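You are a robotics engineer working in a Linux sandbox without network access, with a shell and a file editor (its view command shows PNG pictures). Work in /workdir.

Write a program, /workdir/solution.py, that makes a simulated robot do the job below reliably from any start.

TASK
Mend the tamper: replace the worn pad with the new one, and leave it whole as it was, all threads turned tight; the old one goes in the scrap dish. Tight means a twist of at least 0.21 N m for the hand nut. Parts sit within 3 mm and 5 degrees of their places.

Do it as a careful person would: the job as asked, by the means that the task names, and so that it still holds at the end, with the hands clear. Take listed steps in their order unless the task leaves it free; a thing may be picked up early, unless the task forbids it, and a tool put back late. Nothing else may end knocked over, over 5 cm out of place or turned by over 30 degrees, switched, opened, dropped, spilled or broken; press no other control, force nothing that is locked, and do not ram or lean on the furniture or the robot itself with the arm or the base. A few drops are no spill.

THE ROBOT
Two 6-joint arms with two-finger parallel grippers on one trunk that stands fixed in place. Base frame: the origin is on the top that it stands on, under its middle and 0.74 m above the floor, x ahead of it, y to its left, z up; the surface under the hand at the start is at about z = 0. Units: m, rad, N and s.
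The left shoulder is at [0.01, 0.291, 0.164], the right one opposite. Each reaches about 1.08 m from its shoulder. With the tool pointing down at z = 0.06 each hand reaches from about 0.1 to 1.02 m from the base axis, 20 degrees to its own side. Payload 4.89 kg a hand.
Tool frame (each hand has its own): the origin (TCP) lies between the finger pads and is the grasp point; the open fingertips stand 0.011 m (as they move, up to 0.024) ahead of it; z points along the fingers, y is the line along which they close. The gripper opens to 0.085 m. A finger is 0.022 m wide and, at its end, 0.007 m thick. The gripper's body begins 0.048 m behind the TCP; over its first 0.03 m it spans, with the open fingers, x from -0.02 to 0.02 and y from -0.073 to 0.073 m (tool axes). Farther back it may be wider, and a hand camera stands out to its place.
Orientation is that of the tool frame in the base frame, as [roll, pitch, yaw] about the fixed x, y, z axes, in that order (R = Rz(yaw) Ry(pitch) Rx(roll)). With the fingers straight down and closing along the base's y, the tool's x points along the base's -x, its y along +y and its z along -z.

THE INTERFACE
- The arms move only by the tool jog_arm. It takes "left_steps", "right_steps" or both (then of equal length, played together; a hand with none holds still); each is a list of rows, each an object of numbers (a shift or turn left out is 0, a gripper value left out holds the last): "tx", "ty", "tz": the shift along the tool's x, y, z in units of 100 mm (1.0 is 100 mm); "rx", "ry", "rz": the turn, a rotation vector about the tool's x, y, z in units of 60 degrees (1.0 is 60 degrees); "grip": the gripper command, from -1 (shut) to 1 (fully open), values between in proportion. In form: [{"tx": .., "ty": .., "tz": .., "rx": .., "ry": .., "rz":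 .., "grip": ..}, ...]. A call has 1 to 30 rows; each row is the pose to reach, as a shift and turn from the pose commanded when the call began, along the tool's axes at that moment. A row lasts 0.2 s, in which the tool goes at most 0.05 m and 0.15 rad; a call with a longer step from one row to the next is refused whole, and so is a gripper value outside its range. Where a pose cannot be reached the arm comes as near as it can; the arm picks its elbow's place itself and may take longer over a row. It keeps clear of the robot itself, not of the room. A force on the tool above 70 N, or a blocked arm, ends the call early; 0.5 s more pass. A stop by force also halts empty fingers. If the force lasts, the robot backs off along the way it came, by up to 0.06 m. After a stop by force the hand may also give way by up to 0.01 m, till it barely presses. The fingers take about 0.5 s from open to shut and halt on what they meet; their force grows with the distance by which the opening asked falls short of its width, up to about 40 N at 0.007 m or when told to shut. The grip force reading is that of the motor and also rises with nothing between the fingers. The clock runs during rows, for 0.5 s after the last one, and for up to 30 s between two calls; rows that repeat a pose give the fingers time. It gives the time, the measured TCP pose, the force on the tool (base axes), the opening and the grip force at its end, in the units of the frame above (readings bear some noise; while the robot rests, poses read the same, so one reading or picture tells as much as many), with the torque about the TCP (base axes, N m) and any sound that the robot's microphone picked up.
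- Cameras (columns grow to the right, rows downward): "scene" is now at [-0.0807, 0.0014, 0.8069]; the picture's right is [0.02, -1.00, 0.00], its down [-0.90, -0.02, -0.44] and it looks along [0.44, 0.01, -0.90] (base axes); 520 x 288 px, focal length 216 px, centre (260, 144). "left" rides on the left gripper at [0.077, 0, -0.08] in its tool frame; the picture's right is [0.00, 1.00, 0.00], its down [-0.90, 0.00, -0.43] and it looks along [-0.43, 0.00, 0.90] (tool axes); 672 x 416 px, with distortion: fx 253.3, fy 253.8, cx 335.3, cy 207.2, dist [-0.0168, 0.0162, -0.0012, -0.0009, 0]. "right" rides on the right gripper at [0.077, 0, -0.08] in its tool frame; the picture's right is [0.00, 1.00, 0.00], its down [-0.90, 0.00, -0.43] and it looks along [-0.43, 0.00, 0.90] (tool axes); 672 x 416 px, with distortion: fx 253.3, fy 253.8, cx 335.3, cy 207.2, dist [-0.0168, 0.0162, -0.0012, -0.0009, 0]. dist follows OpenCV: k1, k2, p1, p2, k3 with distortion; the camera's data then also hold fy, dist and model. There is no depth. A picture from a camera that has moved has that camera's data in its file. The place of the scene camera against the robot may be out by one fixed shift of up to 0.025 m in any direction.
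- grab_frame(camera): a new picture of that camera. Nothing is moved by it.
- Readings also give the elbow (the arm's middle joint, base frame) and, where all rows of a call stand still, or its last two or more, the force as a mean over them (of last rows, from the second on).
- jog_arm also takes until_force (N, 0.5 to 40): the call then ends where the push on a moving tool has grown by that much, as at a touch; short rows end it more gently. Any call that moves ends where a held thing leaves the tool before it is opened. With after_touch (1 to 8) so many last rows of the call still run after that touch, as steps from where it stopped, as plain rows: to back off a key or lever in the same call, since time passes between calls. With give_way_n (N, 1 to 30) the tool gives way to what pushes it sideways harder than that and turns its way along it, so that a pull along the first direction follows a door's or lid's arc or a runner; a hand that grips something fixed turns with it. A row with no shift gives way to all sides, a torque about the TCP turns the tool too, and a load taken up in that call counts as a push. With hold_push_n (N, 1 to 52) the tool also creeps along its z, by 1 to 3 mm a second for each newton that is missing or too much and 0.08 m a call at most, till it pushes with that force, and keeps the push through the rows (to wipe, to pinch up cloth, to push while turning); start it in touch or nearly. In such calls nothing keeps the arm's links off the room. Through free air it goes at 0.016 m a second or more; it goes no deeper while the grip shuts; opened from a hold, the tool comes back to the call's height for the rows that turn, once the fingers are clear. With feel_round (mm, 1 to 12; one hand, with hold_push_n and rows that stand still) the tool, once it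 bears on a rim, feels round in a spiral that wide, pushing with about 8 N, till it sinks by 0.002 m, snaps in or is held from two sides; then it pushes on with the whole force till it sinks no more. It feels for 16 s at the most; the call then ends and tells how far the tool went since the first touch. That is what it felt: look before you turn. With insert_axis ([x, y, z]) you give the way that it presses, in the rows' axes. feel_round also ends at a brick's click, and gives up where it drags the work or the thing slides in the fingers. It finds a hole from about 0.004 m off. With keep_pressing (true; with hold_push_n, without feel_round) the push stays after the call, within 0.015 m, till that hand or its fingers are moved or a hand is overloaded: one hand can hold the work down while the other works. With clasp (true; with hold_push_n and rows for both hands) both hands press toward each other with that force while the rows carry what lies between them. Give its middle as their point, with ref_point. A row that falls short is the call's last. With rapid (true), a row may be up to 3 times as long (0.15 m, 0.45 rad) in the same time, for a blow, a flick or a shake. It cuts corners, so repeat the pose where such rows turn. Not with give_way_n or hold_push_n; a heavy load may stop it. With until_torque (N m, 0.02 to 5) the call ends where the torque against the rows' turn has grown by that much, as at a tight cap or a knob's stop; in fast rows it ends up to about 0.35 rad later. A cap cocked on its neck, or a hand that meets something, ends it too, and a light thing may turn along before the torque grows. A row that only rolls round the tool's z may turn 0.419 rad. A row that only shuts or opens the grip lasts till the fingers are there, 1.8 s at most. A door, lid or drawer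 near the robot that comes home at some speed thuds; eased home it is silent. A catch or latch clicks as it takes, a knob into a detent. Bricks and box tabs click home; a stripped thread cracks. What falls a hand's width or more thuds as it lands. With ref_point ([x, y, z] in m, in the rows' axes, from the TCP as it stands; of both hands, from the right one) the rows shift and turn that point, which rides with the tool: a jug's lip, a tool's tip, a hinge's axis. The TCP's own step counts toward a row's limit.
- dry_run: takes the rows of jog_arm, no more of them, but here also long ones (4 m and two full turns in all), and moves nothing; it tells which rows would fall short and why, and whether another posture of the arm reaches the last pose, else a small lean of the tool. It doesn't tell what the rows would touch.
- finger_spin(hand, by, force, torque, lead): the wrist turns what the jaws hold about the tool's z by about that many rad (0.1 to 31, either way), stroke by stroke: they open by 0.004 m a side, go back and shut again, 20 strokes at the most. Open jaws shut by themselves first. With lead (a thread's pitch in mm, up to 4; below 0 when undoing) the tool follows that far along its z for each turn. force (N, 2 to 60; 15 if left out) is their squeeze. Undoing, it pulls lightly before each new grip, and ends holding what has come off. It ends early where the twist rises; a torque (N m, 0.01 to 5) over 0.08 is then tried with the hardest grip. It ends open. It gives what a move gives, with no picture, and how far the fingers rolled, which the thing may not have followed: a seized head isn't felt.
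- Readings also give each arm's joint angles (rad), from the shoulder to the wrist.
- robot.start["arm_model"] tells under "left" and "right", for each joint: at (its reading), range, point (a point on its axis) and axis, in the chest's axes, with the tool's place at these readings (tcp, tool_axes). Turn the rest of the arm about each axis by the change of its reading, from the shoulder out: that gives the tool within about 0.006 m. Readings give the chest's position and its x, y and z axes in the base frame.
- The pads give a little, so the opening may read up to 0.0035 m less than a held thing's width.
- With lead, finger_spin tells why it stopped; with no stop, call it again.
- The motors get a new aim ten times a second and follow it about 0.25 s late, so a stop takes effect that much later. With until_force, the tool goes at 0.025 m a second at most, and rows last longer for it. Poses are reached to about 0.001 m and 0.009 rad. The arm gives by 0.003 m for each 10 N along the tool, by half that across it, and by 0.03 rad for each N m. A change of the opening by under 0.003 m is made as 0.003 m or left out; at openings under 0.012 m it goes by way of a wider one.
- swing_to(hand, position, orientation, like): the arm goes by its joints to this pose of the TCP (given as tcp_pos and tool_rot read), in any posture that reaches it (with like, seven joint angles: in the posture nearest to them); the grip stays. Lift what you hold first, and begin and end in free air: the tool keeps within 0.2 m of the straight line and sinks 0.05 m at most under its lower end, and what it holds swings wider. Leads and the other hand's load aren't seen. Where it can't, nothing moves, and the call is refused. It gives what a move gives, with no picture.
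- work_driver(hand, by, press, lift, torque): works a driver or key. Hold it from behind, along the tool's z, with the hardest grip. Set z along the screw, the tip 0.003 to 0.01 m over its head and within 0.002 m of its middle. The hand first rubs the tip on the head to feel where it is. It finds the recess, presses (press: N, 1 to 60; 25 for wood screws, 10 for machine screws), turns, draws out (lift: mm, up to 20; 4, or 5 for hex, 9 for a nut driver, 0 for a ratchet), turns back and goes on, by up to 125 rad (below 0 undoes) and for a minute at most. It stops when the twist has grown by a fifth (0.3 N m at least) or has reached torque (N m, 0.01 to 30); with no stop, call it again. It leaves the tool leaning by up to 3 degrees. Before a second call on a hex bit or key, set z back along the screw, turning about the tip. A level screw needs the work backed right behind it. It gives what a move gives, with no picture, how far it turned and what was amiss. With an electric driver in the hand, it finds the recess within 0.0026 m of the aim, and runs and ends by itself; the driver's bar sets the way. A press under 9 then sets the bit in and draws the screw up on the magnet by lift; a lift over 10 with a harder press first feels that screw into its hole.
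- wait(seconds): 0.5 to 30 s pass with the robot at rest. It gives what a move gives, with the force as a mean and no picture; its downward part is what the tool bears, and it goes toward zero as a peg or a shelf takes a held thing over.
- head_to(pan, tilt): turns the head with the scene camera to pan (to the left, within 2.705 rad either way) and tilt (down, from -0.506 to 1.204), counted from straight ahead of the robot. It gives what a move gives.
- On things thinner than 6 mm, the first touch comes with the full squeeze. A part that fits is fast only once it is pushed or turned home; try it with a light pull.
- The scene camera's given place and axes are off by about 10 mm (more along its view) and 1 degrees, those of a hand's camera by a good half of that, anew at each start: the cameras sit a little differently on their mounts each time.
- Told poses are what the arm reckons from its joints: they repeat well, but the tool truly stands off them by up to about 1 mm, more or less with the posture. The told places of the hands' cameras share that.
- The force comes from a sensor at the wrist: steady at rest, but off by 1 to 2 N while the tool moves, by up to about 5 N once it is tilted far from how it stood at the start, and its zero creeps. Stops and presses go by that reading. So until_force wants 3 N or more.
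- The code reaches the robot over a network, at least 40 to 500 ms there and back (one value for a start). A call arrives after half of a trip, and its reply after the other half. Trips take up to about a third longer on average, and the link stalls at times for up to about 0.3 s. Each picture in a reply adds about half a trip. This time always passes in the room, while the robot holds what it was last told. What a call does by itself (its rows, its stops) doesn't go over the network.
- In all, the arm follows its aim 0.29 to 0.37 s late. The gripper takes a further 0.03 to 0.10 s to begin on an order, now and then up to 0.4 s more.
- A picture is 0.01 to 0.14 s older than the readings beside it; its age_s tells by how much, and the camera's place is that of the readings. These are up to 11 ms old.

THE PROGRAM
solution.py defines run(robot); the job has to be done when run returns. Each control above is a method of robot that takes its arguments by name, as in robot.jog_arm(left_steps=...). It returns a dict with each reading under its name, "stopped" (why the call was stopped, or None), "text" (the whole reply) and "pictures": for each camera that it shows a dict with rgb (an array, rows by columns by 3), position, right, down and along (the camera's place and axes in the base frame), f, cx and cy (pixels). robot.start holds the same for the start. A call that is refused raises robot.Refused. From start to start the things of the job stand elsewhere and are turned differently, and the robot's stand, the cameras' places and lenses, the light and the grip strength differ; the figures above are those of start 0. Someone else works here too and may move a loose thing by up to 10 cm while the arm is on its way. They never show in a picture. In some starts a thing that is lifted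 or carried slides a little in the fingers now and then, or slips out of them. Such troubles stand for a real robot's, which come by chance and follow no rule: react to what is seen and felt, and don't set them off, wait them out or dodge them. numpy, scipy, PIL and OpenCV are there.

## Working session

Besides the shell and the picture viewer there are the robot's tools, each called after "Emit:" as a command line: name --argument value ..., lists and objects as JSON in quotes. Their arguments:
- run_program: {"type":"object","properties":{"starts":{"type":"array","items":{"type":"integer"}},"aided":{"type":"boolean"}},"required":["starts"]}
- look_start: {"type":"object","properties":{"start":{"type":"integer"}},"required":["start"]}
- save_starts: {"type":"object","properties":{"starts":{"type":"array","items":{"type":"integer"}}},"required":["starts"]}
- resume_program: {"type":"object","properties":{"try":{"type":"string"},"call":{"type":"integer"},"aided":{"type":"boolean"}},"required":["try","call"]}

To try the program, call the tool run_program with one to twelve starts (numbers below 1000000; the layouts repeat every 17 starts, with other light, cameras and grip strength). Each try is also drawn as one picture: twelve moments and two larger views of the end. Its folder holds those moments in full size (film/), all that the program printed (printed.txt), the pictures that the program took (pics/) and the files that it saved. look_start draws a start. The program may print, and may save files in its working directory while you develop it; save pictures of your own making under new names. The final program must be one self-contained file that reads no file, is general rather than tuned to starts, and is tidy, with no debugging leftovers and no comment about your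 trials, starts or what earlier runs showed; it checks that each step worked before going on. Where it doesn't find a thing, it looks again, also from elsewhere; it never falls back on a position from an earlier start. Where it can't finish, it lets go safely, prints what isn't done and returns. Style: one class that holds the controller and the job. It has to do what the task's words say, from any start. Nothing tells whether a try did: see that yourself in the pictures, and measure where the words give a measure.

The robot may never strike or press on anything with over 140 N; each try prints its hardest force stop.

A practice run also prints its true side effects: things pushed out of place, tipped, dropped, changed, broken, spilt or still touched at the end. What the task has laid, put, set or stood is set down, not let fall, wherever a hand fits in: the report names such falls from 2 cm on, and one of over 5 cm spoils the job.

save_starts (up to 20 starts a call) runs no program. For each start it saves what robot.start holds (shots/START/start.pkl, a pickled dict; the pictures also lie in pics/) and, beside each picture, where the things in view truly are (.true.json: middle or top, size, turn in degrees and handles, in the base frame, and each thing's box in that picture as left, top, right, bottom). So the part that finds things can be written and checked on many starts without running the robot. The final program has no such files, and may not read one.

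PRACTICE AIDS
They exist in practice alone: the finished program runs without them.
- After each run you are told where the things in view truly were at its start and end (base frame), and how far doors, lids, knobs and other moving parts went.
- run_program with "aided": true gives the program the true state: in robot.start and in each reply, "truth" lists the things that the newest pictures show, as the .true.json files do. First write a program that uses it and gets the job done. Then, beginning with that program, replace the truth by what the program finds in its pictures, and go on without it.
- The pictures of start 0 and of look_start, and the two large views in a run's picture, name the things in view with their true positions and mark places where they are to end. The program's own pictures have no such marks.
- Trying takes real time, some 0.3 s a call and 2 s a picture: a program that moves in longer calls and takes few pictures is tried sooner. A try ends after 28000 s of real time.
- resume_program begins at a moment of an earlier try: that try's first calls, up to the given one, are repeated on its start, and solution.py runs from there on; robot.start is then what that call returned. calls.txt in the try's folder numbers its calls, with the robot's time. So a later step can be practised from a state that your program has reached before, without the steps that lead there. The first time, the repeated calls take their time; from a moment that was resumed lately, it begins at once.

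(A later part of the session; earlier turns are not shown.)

```bash
cd /workdir; cat src/d_move.py src/e_job.py
```

```text
    # Moving

    def jog(self, rows, **guard):
        """Play rows on the working hand. Tells whether the guard (until_force or the like) stopped them."""
        rows = [{key: float(value) for key, value in row.items()} for row in rows]
        self.reading = self.robot.jog_arm(**{f'{self.hand}_steps': rows}, **guard)
        if self.held:
            self.held.pose = self.tool() @ self.grasp
            if abs(self.read('finger_gap') - self.held.width) > 0.004:
                raise self.lose()
        stopped = self.reading['stopped']
        if stopped and not guard:
            raise RuntimeError(stopped)
        return bool(stopped)

    @staticmethod
    def aimed(pose):
        """A pose's orientation in whole steps of the arm's aim, which goes by half degrees."""
        angles = Rotation.from_matrix(pose[:3, :3]).as_euler('xyz', degrees=True)
        return Rotation.from_euler('xyz', np.round(2 * angles) / 2, degrees=True)

    def rows_to(self, poses):
        """Rows for tool poses, in whole steps of the arm's aim; a long turn goes on past half a circle."""
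        back = self.aimed(self.tool()).inv()
        rows, turn = [], np.zeros(3)
        for pose in poses:
            shift = back.apply(np.round(pose[:3, 3] - self.read('tcp_pos'), 3))
            short = (back * self.aimed(pose)).as_rotvec()
            long = short * (1 - 2 * PI / max(norm(short), 1e-9))
            turn = long if norm(long - turn) < norm(short - turn) else short
            rows.append(dict(zip(('tx', 'ty', 'tz', 'rx', 'ry', 'rz'), map(float, (*shift * 10, *turn * 3 / PI)))))
        return rows

    def follow(self, poses, **guard):
        """Go through tool poses and come to rest at the last. Tells whether the guard stopped the move."""
        poses = [*poses, poses[-1]]
        for first in range(0, len(poses), 23):
            if self.jog(self.rows_to(poses[first:first + 23]), **guard):
                return True
        if not guard and norm(self.tool()[:3, 3] - poses[-1][:3, 3]) > 0.008:
            raise RuntimeError('the arm fell short of its aim')
        return False

    def move(self, pose, step=0.04, **guard):
        return self.follow(self.line(self.hand, self.tool(), pose, step), **guard)

    def settle(self, pose):
        """Go to a pose in free air, as exactly as the arm's steps allow."""
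        self.move(pose)
        for _ in range(2):
            if max(abs(value) for value in self.rows_to([pose])[0].values()) > 1e-4:
                self.follow([pose])

    def rise(self, by, step=0.04, **guard):
        """Go straight up or down from the pose last asked for, keeping any strain to the side as it is."""
        count = int(abs(by) / step) + 1
        shift = self.aimed(self.tool()).inv().apply(UP * round(by, 3) * 10)
        rows = [dict(zip(('tx', 'ty', 'tz'), shift * i / count)) for i in range(1, count + 1)]
        return self.jog(rows + rows[-1:], **guard)

    def roll(self, angle, ahead, step=0.41, **guard):
        """Roll the wrist clockwise by angle while going ahead along the fingers."""
        count = int(abs(angle) / step) + 1
        rows = [dict(rz=share * angle * 3 / PI, tz=share * ahead * 10) for share in np.arange(1, count + 1) / count]
        if count > 29:
            return self.roll(angle / 2, ahead / 2, step, **guard) or self.roll(angle / 2, ahead / 2, step, **guard)
        return self.jog(rows + rows[-1:], **guard)

    def set_gap(self, gap):
        self.jog([dict(grip=min(gap / 0.0425 - 1, 1))])

    def height(self):
        return self.read('tcp_pos')[2]

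    def park(self):
        here, there = self.tool(), self.parking[self.hand]
        if not np.allclose(here, there, atol=0.02):
            self.follow(self.route(self.hand, here, there) or self.line(self.hand, here, there))

    def switch_to(self, hand):
        if hand != self.hand:
            self.park()
            self.hand = hand

    def in_reach(self, poses):
        """Whether the robot itself finds these tool poses, one after the other, in reach."""
        stride = len(poses) // 28 + 1
        try:
            reply = self.robot.dry_run(**{f'{self.hand}_steps': self.rows_to(poses[::-1][::stride][::-1])})
        except self.robot.Refused:
            return False
        return 'fall short' not in reply['text']

    def approach(self, plans):
        """Take the first plan (hand, tool poses) that can be carried out, go to its first pose and give its poses."""
        for hand, poses in islice(plans, 24):
            way = self.route(hand, self.tool(hand), poses[0])
            if way is not None:
                self.switch_to(hand)
                if self.in_reach(way + poses[1:]):
                    self.follow(way)
                    return poses
        return None

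    # Handling parts

    @staticmethod
    def lifted(part, pose):
        """The tool pose that holds a part clear above where it is gripped or set down with this pose."""
        if (pose @ frame(z=PINCH))[2, 3] < part.pinch + 0.01:
            return raised(pose, 0.06)
        return raised(pose, to=STUD_TOP + 0.018 + part.pinch + PINCH)

    def close_in(self, base, hover):
        """Measure a thing from here and again from the tool pose hover, which goes with the thing.

        Gives how far the thing is from where it was thought to be; or None, if it had to be found anew.
        """
        before = base.pose
        views = [self.look()]
        if self.refine(base, views) >= base.good_fit:
            self.move(base.pose @ inv(before) @ hover)
            views.append(self.look())
            self.refine(base, views, 0.002)
            if self.agreement(self.with_nuts(base), views[1:], unseen=1) >= base.good_fit:
                return base.pose @ inv(before)
        self.failures += 1
        self.find(base, [] if base.width else views[-1:])
        return None

    def grip_options(self, part, target, gap):
        """Grips (hand, tool pose) that let a part be put on the target; after those, any that let it be laid down."""
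        options = [(cost, hand, pose) for cost, pose in self.grips(part, gap) for hand in SIDE]
        if self.threaded(part):
            yield from self.ranked(self.for_turning(options, -1), gap, part)
            return
        grips = self.ranked(options, gap, part)
        aims = [None] if target is None or target is self.tamper and askew(part) else [target, None]
        for aim, tilt in product(aims, stances(part)):
            moves = np.array([pose @ inv(part.pose) for _, pose in self.places(part, aim, tilt)])
            for hand, pose in grips:
                if len(moves) and self.clearance(hand, moves @ pose, part.width + PLAY, part).max() > 0.001:
                    yield hand, pose

    def go_over(self, part, target):
        """Go high above a grip for a part. Gives its tool pose and the opening that there is room for, or None."""
        for gap in (part.width + PLAY, part.width + LEAST_PLAY):
            plan = self.approach((hand, [raised(pose, to=LOOK_HEIGHT), pose])
                                 for hand, pose in self.grip_options(part, target, gap))
            if plan:
                return plan[1], gap
        return None, None

    def reach_for(self, part, target):
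        """Go above a part, measure where it is, and lower the open fingers round it."""
        for _ in range(3):
            base = part if part.on_tamper is None else self.tamper
            pose, gap = self.go_over(part, target)
            if pose is None:
                self.find(base)
                continue
            grip = inv(part.pose) @ pose
            self.set_gap(part.width + PLAY)
            if self.close_in(base, self.lifted(part, pose)) is not None:
                break
        else:
            part.on_tamper = None
            raise RuntimeError(f'no way to grip the {part.name}')
        pose = part.pose @ grip
        if gap < part.width + PLAY:
            self.set_gap(gap)
        self.settle(self.lifted(part, pose))
        if self.rise(pose[2, 3] - self.height(), 0.01, until_force=8):
            part.on_tamper = None
            raise RuntimeError(f'the fingers met something on their way to the {part.name}')
        self.grasp = inv(grip)
        self.grasp[[X, Z], 3] += (inv(self.tool()) @ pose)[[X, Z], 3]

    def clasp(self, part):
        self.set_gap(0)
        if abs(self.read('finger_gap') - part.width) > 0.003:
            part.on_tamper = None
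            raise RuntimeError(f'the fingers did not close on the {part.name}')

    def lift(self, part):
        """Take the gripped part straight up and off whatever it is on. One that sticks is left on the tamper."""
        self.held, part.on_tamper = part, None
        if self.rise(self.lifted(part, self.tool())[2, 3] - self.height(), 0.01, until_force=15):
            self.lose()
            raise RuntimeError(f'the {part.name} sticks')

    def let_go(self, part):
        """Open the fingers and draw them up, clear of the part."""
        self.held = None
        self.set_gap(part.width + PLAY)
        self.rise(self.lifted(part, self.tool())[2, 3] - self.height())

    def lower(self, height):
        """Go straight down, gently, till the held part touches. Tells whether it did so above this tool height."""
        while self.height() > height + 0.002:
            way = max(height - self.height(), -0.055)
            if self.rise(way, 0.002, until_force=5):
                return True
            if way > -0.055:
                break
        return False

    def outlooks(self, part, pose, target):
        """Ways in from above to a tool pose that sets the part down, such that the camera sees the target."""
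        high, near = raised(pose, to=LOOK_HEIGHT), self.lifted(part, pose)
        if target is None:
            return [[near, pose]]
        if part.round:
            return [[high, near, pose]]
        return [[high @ frame(0.03, aside), raised(near, 0.03) @ frame(0.0, aside), near, pose]
                for aside in np.roll((0.1, -0.1), self.failures)]

    def carry_to(self, target):
        """Carry the held part to its place on the target, if any. Gives the tool poses above that place and in it."""
        part = self.held
        for _ in range(3):
            options = [(cost, self.hand, pose @ inv(self.grasp))
                       for tilt in stances(part) for cost, pose in self.places(part, target, tilt)]
            if target is self.tamper and part.name == 'hand nut':
                options = self.for_turning(options, 1)
            plan = self.approach((hand, way) for hand, pose in self.ranked(options, part.width + PLAY)
                                 for way in self.outlooks(part, pose, target))
            if plan is None:
                break
            change = np.eye(4) if target is None else self.close_in(target, plan[1])
            if change is not None:
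                return change @ plan[-2:]
        raise RuntimeError(f'no way to set the {part.name} down')

    def lay_down(self, target=None):
        """Set the held part down in the dish or on the table.

        One that touches far too early has met something or has slid in the fingers; another place will tell which.
        """
        part = self.held
        _, pose = self.carry_to(target)
        self.lower(pose[2, 3] - 0.04)
        part.pose = pose @ self.grasp
        if self.height() > pose[2, 3] + SLIDE:
            self.grasp = inv(self.tool()) @ part.pose
            self.bare[norm(PLAN - part.pose[:2, 3], axis=2) < 0.03] = False
            raise RuntimeError(f'the {part.name} touched too early on its way down')
        self.let_go(part)

    def press_home(self, height):
        """Lower the held part till it bears with the tool at this height, feeling for the way where it catches.

        A part that bears a little early and has no way further down has slid in the fingers.
        """
        for _ in range(5):
            if not self.lower(height - 0.007):
                break
            caught = self.height()
            if caught < height + 0.0025:
                return
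            self.jog([{}] * 3, hold_push_n=10, feel_round=4, insert_axis=list(map(float, -self.tool()[2, :3])))
            if self.height() > caught - 0.0015:
                if caught < height + SLIDE:
                    return
                break
        raise RuntimeError(f'the {self.held.name} does not go home')

    def put_on(self):
        """Put the held part in its place on the tamper; a nut is screwed on and tightened."""
        part = self.held
        above, pose = self.carry_to(self.tamper)
        self.settle(above)
        if part.name == 'hand nut':
            self.screw_on(part, pose)
        else:
            self.press_home(pose[2, 3])
        self.seat(part, part.home)
        self.let_go(part)

    # Threads

    @staticmethod
    def threaded(part):
        return part.name == 'hand nut' and part.on_tamper is not None

    def wrist(self):
        return self.arm(self.hand, self.tool()[None]).roll[0]

    def holds_fast(self):
        """Whether the gripped nut stays down under a light pull."""
        before = self.height()
        self.rise(0.003)
        return self.height() < before + 0.001

    def regrip(self, nut, wrist):
        """Open the fingers, bring the wrist back to this roll and the tool to the nut's height, and grip again."""
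        self.held = None
        self.set_gap(nut.width + 0.01)
        self.roll(wrist - self.wrist(), round(self.height() - nut.pose[2, 3] - nut.pinch - PINCH, 3))
        self.clasp(nut)

    def turn(self, angle, step=0.41, **guard):
        """Turn the gripped nut clockwise, following its thread. Tells whether the guard stopped it."""
        return self.roll(angle, angle * LEAD, step, **guard)

    def unscrew(self, nut):
        """Undo the gripped nut, stroke by stroke, till it is off its thread."""
        first, stroke = self.wrist(), self.stroke(self.hand, self.tool(), -1)
        for _ in range(int(2 * THREAD_LENGTH / LEAD / stroke)):
            self.turn(-stroke)
            if not self.holds_fast():
                return
            self.seat(nut, raised(nut.home, min((nut.on_tamper - nut.home)[2, 3] + stroke * LEAD, THREAD_LENGTH)))
            self.regrip(nut, first)
        raise RuntimeError('the hand nut does not come off')

    def screw_on(self, nut, pose):
        """Start the held nut on its thread, run it down to where the tool has this pose, and tighten it."""
        first, stroke = self.wrist(), self.stroke(self.hand, pose, 1)
        for _ in range(3):
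            self.press_home(pose[2, 3] + THREAD_LENGTH - 0.0007)
            self.turn(stroke)
            if self.holds_fast():
                break
            self.roll(-stroke, 0)
        else:
            raise RuntimeError('the hand nut does not catch its thread')
        left, snug = THREAD_LENGTH, False
        for _ in range(int(1.6 * THREAD_LENGTH / LEAD / stroke) + 3):
            left -= (self.wrist() - first) * LEAD
            self.seat(nut, raised(nut.home, max(left, 0.0005)))
            self.regrip(nut, first)
            if snug and left < 0.002:
                return self.tighten(nut, first)
            snug = self.turn(stroke, 0.41 if left > (stroke + PI) * LEAD else 0.15, until_torque=SNUG)
        raise RuntimeError('the hand nut does not run down its thread')

    def tighten(self, nut, first):
        """Turn the snug nut slowly, stroke by stroke, till it has twice been measured to bear a firm twist."""
        firm = 0
        for _ in range(12):
            self.turn(1.1, 0.04, until_torque=TIGHT)
            firm += abs(self.read('ft_torque')[2]) > FIRM
            if firm == 2:
                return
            self.regrip(nut, first)
        raise RuntimeError('the hand nut does not get tight')

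    # The job

    def calibrate(self, overview):
        """Find how the working hand's camera really sits, from views of the tamper from all sides.

        The camera's error turns with the hand, so the tamper is amid the places where it seems to be.
        """
        views = [overview]
        for along, height in ((0.0, 0.3), (0.06, 0.19), (-0.06, 0.19)):
            x, y, _ = carry(self.tamper.pose, np.array([[along, 0, 0]]))[0]
            poses = [tool_pose(x, y, height, heading_of(self.tamper.pose) + turn) for turn in TURNS[::3]]
            while poses:
                pose = poses.pop(np.abs(self.arm(self.hand, np.array(poses)).roll - self.wrist()).argmin())
                if self.approach([(self.hand, [pose])]):
                    views.append(self.look())
        places = [self.tamper.pose[:2, 3] for view in views[1:5] if self.recognise(self.tamper, [view])]
        if len(views) < 6 or not places:
            raise RuntimeError(f'the {self.hand} camera does not get enough views of the tamper')
        self.put(self.tamper, frame(*np.median(places, 0), yaw=heading_of(self.tamper.pose)))
        for slack in (0.025, 0.012, 0.006):
            quality = self.refine(self.tamper, views, slack, calibrate=True)
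        if quality < 0.55:
            raise RuntimeError(f'the {self.hand} camera could not be calibrated')
        self.calibrated.add(self.hand)
        for view in views:
            view.calibrated = True
        return views

    def survey(self):
        """Park the arms, calibrate both cameras and find the things of the job."""
        self.calibrated.clear()
        overviews, views = [], []
        self.switch_to('right')
        self.switch_to('left')
        for hand, station in zip(SIDE, STATIONS):
            self.mount[hand] = np.eye(4)
            if not self.approach([(hand, [tool_pose(*station, 0.38, PI, 0.45)])]):
                raise RuntimeError(f'the {hand} hand cannot get over the table')
            overviews.append(self.look())
            if not self.calibrated:
                self.find(self.tamper, overviews)
                self.switch_to(hand)
            views += self.calibrate(overviews[-1])
            if self.leaflet.pose is None:
                self.find(self.leaflet, views)
        self.refine(self.leaflet, views, 0.01)
        for item in (self.dish, self.new_pad):
            self.find(item, overviews)
        self.map_table(overviews)
        for bar in (self.top_bar, self.guide_bar):
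            for _, pose in self.spots(bar, bar.pose)[:1]:
                self.reserved[bar.name] = Record(solids=bar.solids, pose=pose)

    def worn_pad(self):
        """Tell the worn pad, which is brown, from the others."""
        for view in chain(self.lookouts(self.tamper), self.overviews(self.tamper)):
            browns = []
            for pad in self.pads:
                points = carry(pad.pose, drum(0.03, 0, 0).corners + 0.0187 * UP)
                colours = colours_at(view, project(view, points)[None])[0][self.in_sight(view, points)]
                browns.append(np.median(colours @ (1, 0, -1) / colours.sum(1)) if len(colours) > 20 else 0)
            if sum(brown > 0.2 for brown in browns) == 1:
                worn = self.pads[np.argmax(browns)]
                worn.name, worn.solids[0].colour, worn.solids[1].colour = 'worn pad', BROWN, BROWN
                return worn
        raise RuntimeError('the worn pad cannot be told from the others')

    def check_dish(self, pad):
        """Make sure that the dish is still round the pad that was just set down."""
        view = self.look()
        if self.refine(self.dish, [view]) < self.dish.good_fit:
            self.find(self.dish, [view])
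        if (np.abs(bounds(pad, inv(self.dish.pose) @ pad.pose))[:, :2] > self.dish.solids[0].half[:2] + 0.002).any():
            raise RuntimeError('the worn pad is not in the dish')

    def bring(self, part, target):
        """Bring a part onto the tamper, into the dish or (with no target) onto the table."""
        self.reach_for(part, target)
        crooked = askew(part)
        self.clasp(part)
        if self.threaded(part):
            self.unscrew(part)
        self.lift(part)
        if target is not self.tamper:
            self.lay_down(target)
        elif crooked:
            raise RuntimeError(f'the {part.name} has to be stood on the table first')
        else:
            self.put_on()
        if target is self.dish:
            self.check_dish(part)

    def recover(self):
        """Get clear of the work, and lay down what the hand still holds."""
        if self.held:
            self.lift(self.held)
            self.lay_down()
        else:
            self.set_gap(max(self.read('finger_gap'), 0.04))
            self.rise(max(0.17 - self.height(), 0), 0.01, until_force=30)

    def persist(self, step, *arguments):
        """Carry a step out, through any setbacks."""
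        self.failures = 0
        for _ in range(TRIES):
            try:
                if self.setback:
                    self.recover()
                self.setback = None
                return step(*arguments)
            except (RuntimeError, self.robot.Refused) as setback:
                self.setback = setback
                self.failures += 1
        raise RuntimeError(self.setback)

    def withdraw(self):
        """Set down what is still held, right where it is if need be, and take the hand out of the way."""
        try:
            self.persist(self.park)
        except RuntimeError:
            if self.held:
                self.lower(0.02)
                self.let_go(self.held)
                self.park()

    def mend(self):
        stack = [*self.nuts, self.top_bar, *self.spacers, self.guide_bar]
        todo = ['take the tamper apart', 'put the worn pad in the scrap dish', 'fit the new pad', 'build the tamper up']
        try:
            self.persist(self.survey)
            for part in stack:
                self.persist(self.bring, part, None)
            todo.pop(0)
            worn = self.persist(self.worn_pad)
            self.persist(self.bring, worn, self.dish)
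            todo.pop(0)
            self.new_pad.home = worn.home
            self.persist(self.bring, self.new_pad, self.tamper)
            todo.pop(0)
            for part in reversed(stack):
                self.persist(self.bring, part, self.tamper)
            print('The tamper is mended.')
        except RuntimeError as reason:
            print(f'Stopped: {reason}. Not done: {", ".join(todo)}.')
        try:
            self.withdraw()
        except (RuntimeError, self.robot.Refused) as reason:
            print(f'The hand could not be drawn back: {reason}.')


def run(robot):
    Mender(robot).mend()
```

```bash
cd /workdir; cat src/b_vision.py; sed -n 350,373p src/a_head.py
```

```text
    # Seeing

    def look(self):
        """A view from the working hand's camera, with its colours set against those of the table."""
        picture = self.robot.grab_frame(camera=self.hand)['pictures'][self.hand]
        rgb = np.asarray(picture['rgb'], np.float32)
        if self.hand not in self.grey:
            level = rgb.mean(2)
            self.grey[self.hand] = np.median(rgb[(level > 40) & (level < 200) & (np.ptp(rgb, axis=2) < 0.3 * level)], 0)
        told = self.camera_pose(picture)
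        self.view = Record(rgb=rgb / self.grey[self.hand], told=told, tool=told @ self.camera_to_tool[self.hand],
                           mount=self.mount[self.hand], calibrated=self.hand in self.calibrated,
                           gap=self.read('finger_gap'), focal=(picture['f'], picture.get('fy', picture['f'])),
                           centre=(picture['cx'], picture['cy']), dist=picture.get('dist', np.zeros(5)))
        if self.held:
            self.held.pose = self.view.tool @ self.grasp
        return self.view

    @staticmethod
    def camera_pose(picture):
        pose = frame(*picture['position'])
        axes = np.array([picture['right'], picture['down'], picture['along']]).T
        pose[:3, :3] = Rotation.from_matrix(axes).as_matrix()
        return pose

    def in_sight(self, view, points):
        """Which of the points lie in the picture, hidden neither by the gripper nor by a known thing."""
        pixels = project(view, points)
        seen = ((pixels > 4) & (pixels < np.array(view.rgb.shape[1::-1]) - 5)).all(1)
        eye = camera_of(view)[:3, 3]
        rays = (points - eye) / norm(points - eye, axis=1, keepdims=True)
        balls = gripper_balls(view.gap)
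        balls = balls[balls[:, 0] < 0.04]
        offsets = carry(view.tool, balls[:, :3]) - eye
        along = (rays @ offsets.T).clip(0, norm(points - eye, axis=1, keepdims=True))
        seen &= (norm(offsets - along[..., None] * rays[:, None], axis=2) > balls[:, 3] + 0.001).all(1)
        things = [Record(solids=item.solids, pose=view.tool @ inv(self.view.tool) @ item.pose)
                  if item is self.held else item for item in self.known()]
        return seen & ~hidden(points, eye, things)

    def trace(self, things, view, reach):
        """The things' outline points in sight: place, pixel and normal of the edge found within reach, direction."""
        traced, eye = [np.zeros((0, 10))], camera_of(view)[:3, 3]
        for item in things:
            for solid in item.solids:
                colour = colour_of(item, solid)
                corners = carry(item.pose @ solid.pose, solid.corners)
                local = carry(inv(camera_of(view)), corners)
                if colour is None or local[:, 2].min() < 0.01:
                    continue
                points, ahead = walk_round(corners, local[:, :2] / local[:, 2:], None)
                pixels = project(view, points)
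                normals = outward(pixels, project(view, ahead))
                span = np.ceil(np.clip(reach * view.focal[0] / local[:, 2].mean(), 2, 30))
                offsets = find_edges(view, colour, pixels, normals, span)
                directions = (ahead - points) / norm(ahead - points, axis=1, keepdims=True)
                alike = [other for other in item.solids if other is not solid and colour_of(item, other) is colour]
                merged = hidden(2 * points - eye, eye, [Record(solids=alike, pose=item.pose)])
                traced.append(np.hstack([points, pixels + offsets[:, None] * normals, normals, directions])[~merged])
        traced = np.vstack(traced)
        return traced[self.in_sight(view, traced[:, :3])]

    def fit(self, things, views, slack, free, calibrate):
        """Move the things as one, in the ways that are free, till their outlines meet the views' edges.

        With calibrate, the camera's seat on the hand is fitted too. Gives the share of the outlines that was met.
        """
        free = [*free, *range(6, 12)] if calibrate else free
        scale = np.array([1, 1, 1, 20, 20, 20, 1, 1, 1, 2, 2, 2])[free] * 0.01

        def changes(values):
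            full = np.zeros(12)
            full[free] = values * scale
            return axes @ frame(*full[:6]) @ inv(axes), frame(*full[6:])

        def misses(values):
            move, remount = changes(values)
            return np.concatenate([((project(view, carry(move, t[:, :3]), remount) - t[:, 3:5]) * t[:, 5:7]).sum(1)
                                   for view, t in zip(views, traces)] + [values])

        for reach in slack * np.array([1, 0.6, 0.3, 0.1, 0]):
            axes = frame(*(things[0].pose @ things[0].solids[0].pose)[:3, 3], yaw=heading_of(things[0].pose))
            traces = [t[np.isfinite(t[:, 3])] for t in (self.trace(things, view, reach) for view in views)]
            solution = least_squares(misses, np.zeros(len(free)), loss='cauchy', f_scale=0.5 + 150 * reach, max_nfev=12)
            move, remount = changes(solution.x)
            self.put(things[0], move @ things[0].pose)
            views[0].mount[:] = views[0].mount @ remount
        return self.agreement(things, views)

    def agreement(self, things, views, unseen=0.0):
        """The share of the things' outlines in sight that lies on edges, in the direction where that is least.

        Where next to nothing is in sight, it comes to the value unseen.
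        """
        in_sight, met = 2 * np.eye(2), 2 * np.eye(2) * unseen
        for view in views:
            t = self.trace(things, view, 0)
            on_edge = norm(project(view, t[:, :3]) - t[:, 3:5], axis=1) < 1.1
            in_sight += t[:, 7:9].T @ t[:, 7:9]
            met += t[on_edge, 7:9].T @ t[on_edge, 7:9]
        return eigvalsh(met, in_sight)[0]

    def with_nuts(self, item):
        return [item] + [nut for nut in self.nuts if item is self.tamper and nut.on_tamper is not None]

    def refine(self, item, views, slack=0.006, calibrate=False, perched=False):
        """Fit a thing; it keeps its pose unless the views bear out the new one. If perched, its height is open."""
        before = item.pose
        free = [X, Y, Z] if perched else [X, Y]
        if not on_end(item):
            free += [PITCH, YAW] if perched else [YAW]
        quality = self.fit(self.with_nuts(item), views, slack, free, calibrate)
        if quality < item.good_fit and not calibrate:
            self.put(item, before)
        return quality

    def guesses(self, item, views, heights, others):
        """Put a thing, by turns, in the poses at these heights that the views make likely and the others leave open."""
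        middle = -PI / 2 if item.pose is None else heading_of(item.pose)
        for height, tilt, view in product(heights, item.tilts, views):
            rest = resting(item, tilt, height)
            self.put(item, rest)
            turns = [0.0] if on_end(item) else TURNS if item.round else middle + np.arange(-30, 30) * PI / 60
            rests = [rest, frame(yaw=PI) @ rest] if turns is TURNS else [rest]
            poses = [place @ rest for place in likely_poses(self.with_nuts(item), view, turns) for rest in rests]
            for pose in islice((pose for pose in poses if plausible(item, pose, others, [view])), 15 if item.round else 5):
                self.put(item, pose)
                yield height

    def recognise(self, item, views):
        """Search views for a thing: on the table, then (a part, in two views) on other things. Tells if it is there."""
        last, mount = item.pose, views[0].mount.copy()
        others = [other for other in self.known() if other is not item and (item.width or other.on_tamper is None)]
        in_depth = item.width and len(views) > 1
        best, found = item.good_fit + (0.17 if in_depth else 0.25), None
        for height in self.guesses(item, views, (0.0, *PERCHES) if in_depth else [0.0], others):
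            if height and best > 0.8:
                break
            quality = self.refine(item, views, 0.012, not views[0].calibrated, height > 0)
            quality += 0.1 * upright(item) - 0.05 * (height > 0)
            views[0].mount[:] = mount
            if quality > best and plausible(item, item.pose, others, views):
                best, found = quality, item.pose
        self.put(item, last if found is None else found)
        return found is not None

    def look_from(self, poses):
        """The view from the handiest of these tool poses, each with its cost; none if the arms get to none."""
        options = [(cost, hand, pose) for cost, pose in poses for hand in self.hands()]
        if self.approach((hand, [pose]) for hand, pose in self.ranked(options, self.read('finger_gap'))):
            yield self.look()

    def lookouts(self, item):
        """Go to either side of where a thing was last, and give the view from each."""
        for x, y, _ in [] if item.pose is None else carry(item.pose, np.array([[0, 0.08, 0], [0, -0.08, 0]])):
            yield from self.look_from((lean, tool_pose(x, y, 0.3, turn, lean)) for turn in TURNS for lean in (0, 0.45))

    def overviews(self, item):
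        """Go from one high station to the next, the nearest to the thing first, and give the view from each."""
        near = STATIONS[0] if item.pose is None else item.pose[:2, 3]
        for x, y in sorted(STATIONS, key=lambda station: norm(np.subtract(station, near))):
            yield from self.look_from([(0, tool_pose(x, y, 0.38, PI, 0.45))])

    def find(self, item, views=()):
        """Find a thing anew: in one of the views at hand, else in fresh ones from near by and from high up.

        One that seems to lie askew gets a closer look from both sides.
        A part that is nowhere else may have dropped into its place on the tamper; the fingers will tell.
        """
        fresh = pairwise(chain(self.lookouts(item), self.overviews(item)))
        for group in chain(zip(views), fresh):
            if self.recognise(item, group):
                closer = list(self.lookouts(item)) if askew(item) else []
                if len(closer) < 2 or self.recognise(item, closer):
                    return
        if item.home is None:
            raise RuntimeError(f'the {item.name} is nowhere to be seen')
        self.seat(item, self.dropped_in(item))

    def map_table(self, views):
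        """Mark the cells where some view shows the bare table."""
        bare = np.zeros(PLAN.shape[:2], np.uint8)
        for view in views:
            plan = cv2.blur(np.nan_to_num(from_above(view, 0)), (2, 2))
            level = plan.mean(2)
            bare |= (level > 0.45) & (level < 1.8) & (np.ptp(plan, axis=2) < 0.13 * level)
        self.bare = cv2.erode(cv2.medianBlur(bare, 5), np.ones((7, 7))).astype(bool)
    plan_at = cache(lambda centimetres: from_above(view, centimetres / 100))
    score = np.zeros((len(turns), *PLAN.shape[:2]), np.float32)
    for item in things:
        for solid in item.solids:
            colour = colour_of(item, solid)
            if colour is None or solid.half[2] == 0:
                continue
            corners = carry(item.pose @ solid.pose, solid.corners)
            points, ahead = walk_round(corners, corners[:, :2], 12 if solid.round else 28)
            probes = points[:, None, :2] + outward(points, ahead)[:, None] * [[-0.005], [0.006]]
            for point, probe in zip(points, probes):
                low, high = corners[:, 2].min(), corners[:, 2].max()
                if high - low > 0.1:
                    low = high = point[2]
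                inside, foot, top = (strength(plan_at(round(z * 100)), colour) for z in ((low + high) / 2, low, high))
                outside = np.fmin(foot, top)
                for sheet, turn in zip(score, turns):
                    near, far = np.rint(-probe @ frame(yaw=turn)[:2, :2].T / CELL).astype(int)
                    sheet += np.fmax(np.roll(inside, near, (0, 1)) - np.roll(outside, far, (0, 1)), 0).clip(0, 0.2)
    best = cv2.GaussianBlur(score.max(0), (3, 3), 0.6)
    for _ in range(30):
        cell = np.unravel_index(best.argmax(), best.shape)
        best[norm(PLAN - PLAN[cell], axis=-1) < 0.03] = 0
        yield frame(*PLAN[cell], yaw=turns[score[:, cell[0], cell[1]].argmax()])
```

```bash
cd /workdir; ls runs/018_start74 runs/018_start74/film; ls runs/018_start74/pics | wc -l; ls runs/018_start74/pics | tail -150 | grep png | tr '\n' ' '; cat runs/018_start74/printed.txt; cat dev/trace.py dev/tail.py
```

```text
runs/018_start74:
calls.txt
film
film.png
pics
printed.txt
solution.py

runs/018_start74/film:
00_0s.png
01_41s.png
02_89s.png
03_137s.png
04_214s.png
05_306s.png
06_431s.png
07_619s.png
08_906s.png
09_1059s.png
10_1243s.png
11_1395s.png
218
220_right.png 232_right.png 235_right.png 238_right.png 241_right.png 246_right.png 248_right.png 265_right.png 267_right.png 278_right.png 280_right.png 296_right.png 300_left.png 303_left.png 308_right.png 312_left.png 317_right.png 320_right.png 324_left.png 329_right.png 334_left.png 338_right.png 341_right.png 345_right.png 348_right.png 351_right.png 355_right.png 359_left.png 362_left.png 366_left.png 369_left.png 374_right.png 380_right.png 382_right.png 395_right.png 397_right.png 413_right.png 415_right.png 431_right.png 435_right.png 437_right.png 444_right.png 446_right.png 452_right.png 456_right.png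 458_right.png 465_right.png 467_right.png 479_right.png 481_right.png 490_right.png 492_right.png 505_right.png 507_right.png 515_right.png 517_right.png 528_right.png 531_right.png 534_right.png 537_right.png 540_right.png 545_right.png 547_right.png 563_right.png 565_right.png 575_right.png 577_right.png 594_right.png 597_right.png 600_right.png 603_right.png 607_right.png 611_right.png 614_right.png 617_right.png Stopped: stopped in row 4 (left hand): the force on the tool passed its limit at 81 N (the readings are from after the stop); the commanded pose is now the measured one. Not done: build the tamper up.
def traced(robot, log):
    """A Mender that writes its steps to a log."""
    def short(a):
        if isinstance(a, Record): return getattr(a, 'name', 'view')
        if isinstance(a, np.ndarray) and a.shape == (4, 4):
            return '<%.4f %.4f %.4f h%.1f t%.1f>' % (*a[:3, 3], np.degrees(heading_of(a)), np.degrees(np.arccos(min(abs(a[2, 2]), 1))))
        if isinstance(a, (float, np.floating)): return '%.4g' % a
        if isinstance(a, (list, tuple)): return '[%d]' % len(a) if len(a) > 2 else '[%s]' % ' '.join(map(short, a))
        return str(a)[:24]
    class Traced(Mender):
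        depth = 0
        setbacks = []
        def say(self, *a): print('%6.1f' % self.reading['time_s'], ' ' * self.depth + ' '.join(map(str, a)), file=log, flush=True)
    def wrap(name):
        inner = getattr(Mender, name)
        brief = name in ('refine', 'recognise', 'in_reach', 'holds_fast', 'roll', 'rise', 'set_gap', 'settle', 'move', 'agreement')
        def method(self, *a, **kw):
            head = '%s(%s)' % (name, ', '.join([*map(short, a), *('%s=%s' % (k, short(v)) for k, v in kw.items())]))
            quiet = getattr(self, 'quiet', False)
            if not brief and not quiet: self.say(head)
            self.depth += 1; self.quiet = quiet or brief
            try:
                out = inner(self, *a, **kw)
            except Exception as e:
                if not hasattr(e, 'seen'):
                    e.seen = True; self.say('!!', head, repr(e)); self.setbacks.append('%.0f %s' % (self.reading['time_s'], str(e)[:70]))
                raise
            finally:
                self.depth -= 1; self.quiet = quiet
            if quiet: return out
            if name in ('refine', 'recognise', 'find'): self.say(head, '->', short(out), short(a[0].pose))
            elif name in ('roll', 'rise', 'set_gap', 'settle', 'move', 'approach', 'holds_fast'):
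                self.say(head if brief else '..', '->', short(out), self.hand, short(self.tool()) if self.hand else '', *(('F', self.read('wrist_force'), 'T', self.read('ft_torque')[2], 'g', self.read('finger_gap')) if self.hand else ()))
            elif brief: self.say(head, '->', short(out))
            return out
        setattr(Traced, name, method)
    for name in ('survey calibrate find refine recognise approach in_reach park bring pick reach_for lift carry_to lay_down put_on press_home unscrew screw_on '
                 'holds_fast roll rise set_gap settle move recover withdraw worn_pad check_dish tighten').split():
        if hasattr(Mender, name): wrap(name)
    Traced.setbacks = []
    return Traced(robot)
import pickle, traceback


class Tap:
    """Practice only: passes calls on to the robot and keeps a record."""
    def __init__(self, robot):
        self.robot, self.start, self.Refused = robot, robot.start, robot.Refused
        self.n = 0; self.raw = open('raw.txt', 'w'); self.truth = None; self.picture = None
    def __getattr__(self, name):
        def call(**kw):
            self.n += 1
            try:
                r = getattr(self.robot, name)(**kw)
            except self.Refused as e:
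                print(self.n, name, 'REFUSED', e, file=self.raw, flush=True); raise
            h = 'left' if 'left_steps' in kw or kw.get('camera') == 'left' else 'right'
            rows = kw.get(h + '_steps', [{}])
            opts = {k: v for k, v in kw.items() if 'steps' not in k}
            text = r.get('text', '')
            extra = text[:400] if 'fall short' in text or 'feel_round' in kw or any(w in text for w in ('thud', 'crack', 'click', 'ound')) else ''
            print(self.n, r.get('time_s'), name, h, len(rows), {k: round(v, 3) for k, v in rows[-1].items() if abs(v) > 5e-4}, opts or '',
                  *[r.get(f'{h}_{k}', '') for k in ('tcp_pos', 'tool_rot', 'wrist_force', 'ft_torque', 'finger_gap', 'finger_force')],
                  r.get('stopped') or '', extra.replace('\n', ' | '), file=self.raw, flush=True)
            if name == 'grab_frame': self.truth, self.picture = r.get('truth'), r['pictures'][kw['camera']]
            return r
        return call


def run(robot):
    tap = Tap(robot); log = open('log.txt', 'w'); store = open('views.pkl', 'wb')
    m = traced(tap, log); look, bring = m.look, m.bring; count = [0]
    def state(): return {k: v for k, v in vars(m).items() if k not in ('robot', 'look', 'bring', 'jog', 'persist', 'view', 'bare', 'reading')}
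    def look_():
        v = look()
        pickle.dump(dict(n=tap.n, picture=tap.picture, truth=tap.truth, state=state(), reading={k: x for k, x in m.reading.items() if k != 'pictures'}), store); store.flush()
        off = []
        for t in tap.truth or []:
            own = [p for p in m.known() if p.name.split()[-1] == t['name'].split()[-1].replace('plate', 'tamper') and 'centre' in t]
            if not own: continue
            def mid(p):
                c = np.vstack([carry(s.pose, s.corners) for s in p.solids]); return carry(p.pose, (c.min(0) + c.max(0))[None] / 2)[0]
            p = min(own, key=lambda p: norm(mid(p) - t['centre'])); d = (np.array(t['centre']) - mid(p)) * 1000
            if p is m.held or norm(d) > 3 or t['tilt'] > 1:
                off.append('%s%s d(%.1f %.1f %.1f) y%.1f t%s' % ('*' * (p is m.held), p.name, *d, 0 if p.round else (t['yaw'] - np.degrees(heading_of(p.pose)) + 90) % 180 - 90, t['tilt']))
        m.say('LOOK', count[0], 'call', tap.n, '; '.join(off)); count[0] += 1
        return v
    def bring_(*a):
        m.say('CALL', tap.n)
        pickle.dump(dict(state(), bare=m.bare), open('state_%d.pkl' % tap.n, 'wb'))
        return bring(*a)
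    m.look, m.bring = look_, bring_
    if 'butter' in globals(): butter(m)
    try:
        m.mend()
    except Exception:
        traceback.print_exc(file=log); log.flush(); print('CRASH', traceback.format_exc()[-200:])
    print('t=%.0f' % m.reading['time_s'], len(m.setbacks), 'setbacks')
```

```bash
cd /workdir; cat dev/mont.py; sed -n 455,600p runs/018_start74/calls.txt | awk '{printf "%s | ", $0} END {print ""}' | cut -c1-5000
```

```text
import sys, pickle
from PIL import Image, ImageDraw
def mont(S, idx, out='v/m.png', cols=3, crop=None, scale=1):
    if isinstance(S, str): S = pickle.load(open(S, 'rb'))
    ims=[]
    for i in idx:
        s=S[i]; im=Image.fromarray(s['rgb'])
        if im.width>600: im=im.rotate(180)
        if crop: im=im.crop(crop)
        if scale!=1: im=im.resize((int(im.width*scale),int(im.height*scale)),Image.LANCZOS)
        ImageDraw.Draw(im).text((3,3),'%d %s'%(i,s.get('tag','')),fill=(0,255,0))
        ims.append(im)
    w,h=max(i.width for i in ims),max(i.height for i in ims)
    W=Image.new('RGB',(w*min(cols,len(ims)),h*((len(ims)+cols-1)//cols)))
    for i,im in enumerate(ims): W.paste(im,((i%cols)*w,(i//cols)*h))
    W.save(out)
455 1121.2 s grab_frame | 456 1122.8 s jog_arm | 457 1124.1 s jog_arm | 458 1127.6 s jog_arm | 459 1128.9 s jog_arm | 460 1132.4 s jog_arm | 461 1132.8 s dry_run | 462 1134.9 s jog_arm | 463 1135.3 s grab_frame | 464 1137.0 s jog_arm | 465 1137.4 s grab_frame | 466 1139.0 s jog_arm | 467 1140.4 s jog_arm | 468 1141.7 s jog_arm | 469 1148.4 s jog_arm | 470 1151.8 s jog_arm | 471 1153.1 s jog_arm | 472 1154.6 s jog_arm | 473 1155.0 s dry_run | 474 1157.1 s jog_arm | 475 1158.3 s jog_arm | 476 1158.6 s grab_frame | 477 1159.2 s dry_run | 478 1160.9 s jog_arm | 479 1161.2 s grab_frame | 480 1161.7 s dry_run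 | 481 1163.9 s jog_arm | 482 1164.2 s grab_frame | 483 1168.8 s dry_run | 484 1170.7 s jog_arm | 485 1171.0 s grab_frame | 486 1171.5 s dry_run | 487 1173.7 s jog_arm | 488 1174.2 s grab_frame | 489 1179.8 s dry_run | 490 1182.3 s jog_arm | 491 1183.5 s jog_arm | 492 1183.8 s grab_frame | 493 1186.0 s jog_arm | 494 1186.3 s grab_frame | 495 1187.9 s jog_arm | 496 1189.2 s jog_arm | 497 1192.8 s jog_arm | 498 1194.1 s jog_arm | 499 1197.6 s jog_arm | 500 1201.8 s jog_arm | 501 1202.3 s dry_run | 502 1207.5 s jog_arm | 503 1214.2 s jog_arm | 504 1215.8 s jog_arm | 505 1217.1 s jog_arm | 506 1218.7 s jog_arm | 507 1219.1 s dry_run | 508 1222.5 s jog_arm | 509 1223.6 s jog_arm | 510 1224.0 s grab_frame | 511 1226.1 s jog_arm | 512 1226.4 s grab_frame | 513 1228.0 s jog_arm | 514 1229.4 s jog_arm | 515 1230.7 s jog_arm | 516 1234.3 s jog_arm | 517 1235.6 s jog_arm | 518 1239.2 s jog_arm | 519 1239.6 s dry_run | 520 1243.0 s jog_arm | 521 1243.3 s grab_frame | 522 1245.0 s jog_arm | 523 1245.4 s grab_frame | 524 1246.9 s jog_arm | 525 1253.7 s jog_arm | 526 1255.7 s jog_arm | 527 1260.5 s jog_arm | 528 1264.0 s jog_arm | 529 1264.4 s dry_run | 530 1269.0 s jog_arm | 531 1275.0 s jog_arm | 532 1281.1 s jog_arm | 533 1281.5 s dry_run | 534 1283.0 s jog_arm | 535 1284.4 s jog_arm | 536 1285.8 s jog_arm | 537 1286.2 s dry_run | 538 1290.7 s jog_arm | 539 1291.8 s jog_arm | 540 1292.2 s grab_frame | 541 1292.7 s dry_run | 542 1294.4 s jog_arm | 543 1294.8 s grab_frame | 544 1295.3 s dry_run | 545 1299.8 s jog_arm | 546 1300.1 s grab_frame | 547 1305.0 s dry_run | 548 1307.9 s jog_arm | 549 1308.2 s grab_frame | 550 1308.8 s dry_run | 551 1311.0 s jog_arm | 552 1311.3 s grab_frame | 553 1331.7 s dry_run | 554 1334.8 s jog_arm | 555 1336.0 s jog_arm | 556 1336.3 s grab_frame | 557 1336.8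 s dry_run | 558 1340.8 s jog_arm | 559 1341.1 s grab_frame | 560 1341.6 s dry_run | 561 1345.4 s jog_arm | 562 1345.7 s grab_frame | 563 1368.0 s jog_arm | 564 1368.3 s dry_run | 565 1372.5 s jog_arm | 566 1374.6 s jog_arm | 567 1376.0 s jog_arm | 568 1376.4 s dry_run | 569 1377.8 s jog_arm | 570 1378.9 s jog_arm | 571 1380.2 s jog_arm | 572 1380.5 s dry_run | 573 1381.9 s jog_arm | 574 1383.0 s jog_arm | 575 1384.4 s jog_arm | 576 1384.8 s dry_run | 577 1386.2 s jog_arm | 578 1387.4 s jog_arm | 579 1388.7 s jog_arm | 580 1392.9 s jog_arm | 581 1394.0 s jog_arm | 582 1395.3 s jog_arm | 
```

```bash
cd /workdir; cat > dev/pm.py <<'EOF'
import sys, glob
from PIL import Image, ImageDraw
d, ids = sys.argv[1], sys.argv[2].split(',')
cols = int(sys.argv[3]) if len(sys.argv) > 3 else 3
ims = []
for i in ids:
    f = glob.glob('%s/pics/%03d_*.png' % (d, int(i)))[0]
    im = Image.open(f).convert('RGB').rotate(180); ImageDraw.Draw(im).text((3, 3), f.split('/')[-1], fill=(0, 255, 0)); ims.append(im)
w, h = ims[0].size
W = Image.new('RGB', (w * cols, h * ((len(ims) + cols - 1) // cols)))
for i, im in enumerate(ims): W.paste(im, (i % cols * w, i // cols * h))
W.save('v/pm.png')
EOF
python3 dev/pm.py runs/018_start74 490,492,505,507,515,517,528,531,534,537,540,545 3; python3 -c "
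from PIL import Image; print(Image.open('/workdir/v/pm.png').size)"
```

```text
(2016, 1664)
```

View /workdir/v/pm.png

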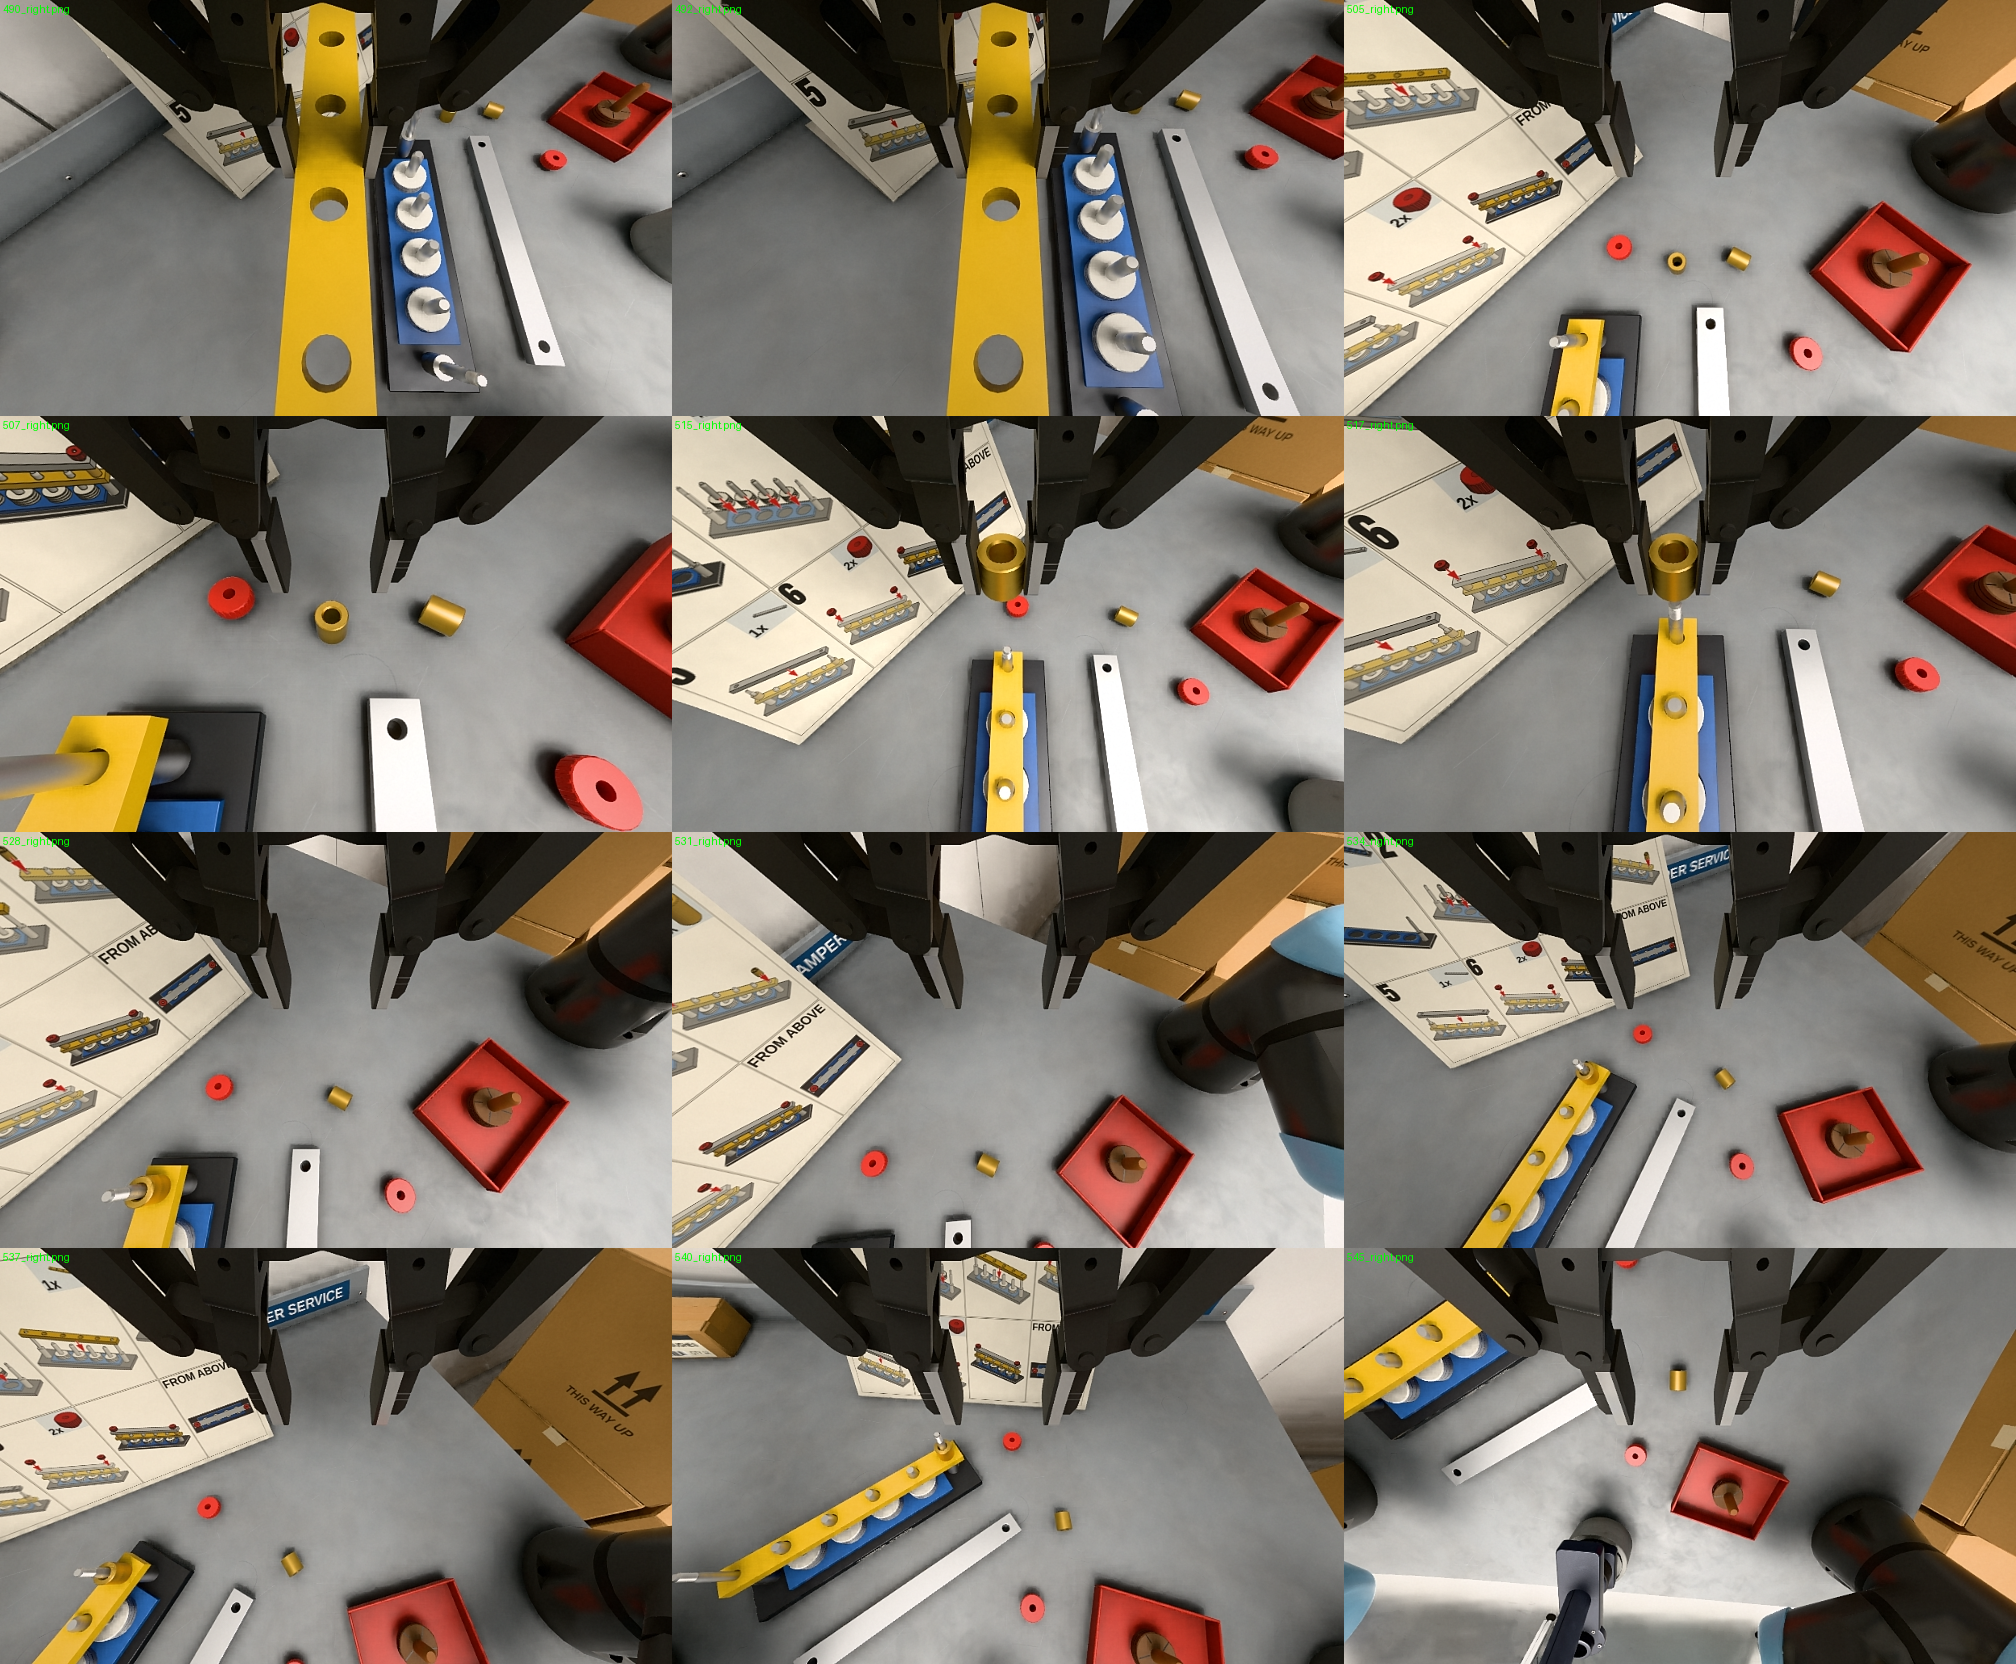

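```bash
cd /workdir; python3 dev/pm.py runs/018_start74 547,563,565,575,577,594,597,600,603,607,611,614 3; cp v/pm.png v/pm1.png; python3 dev/pm.py runs/018_start74 232,235,238,241,246,248,265,267,278,280,296,300 3
```

```text
(no output)
```

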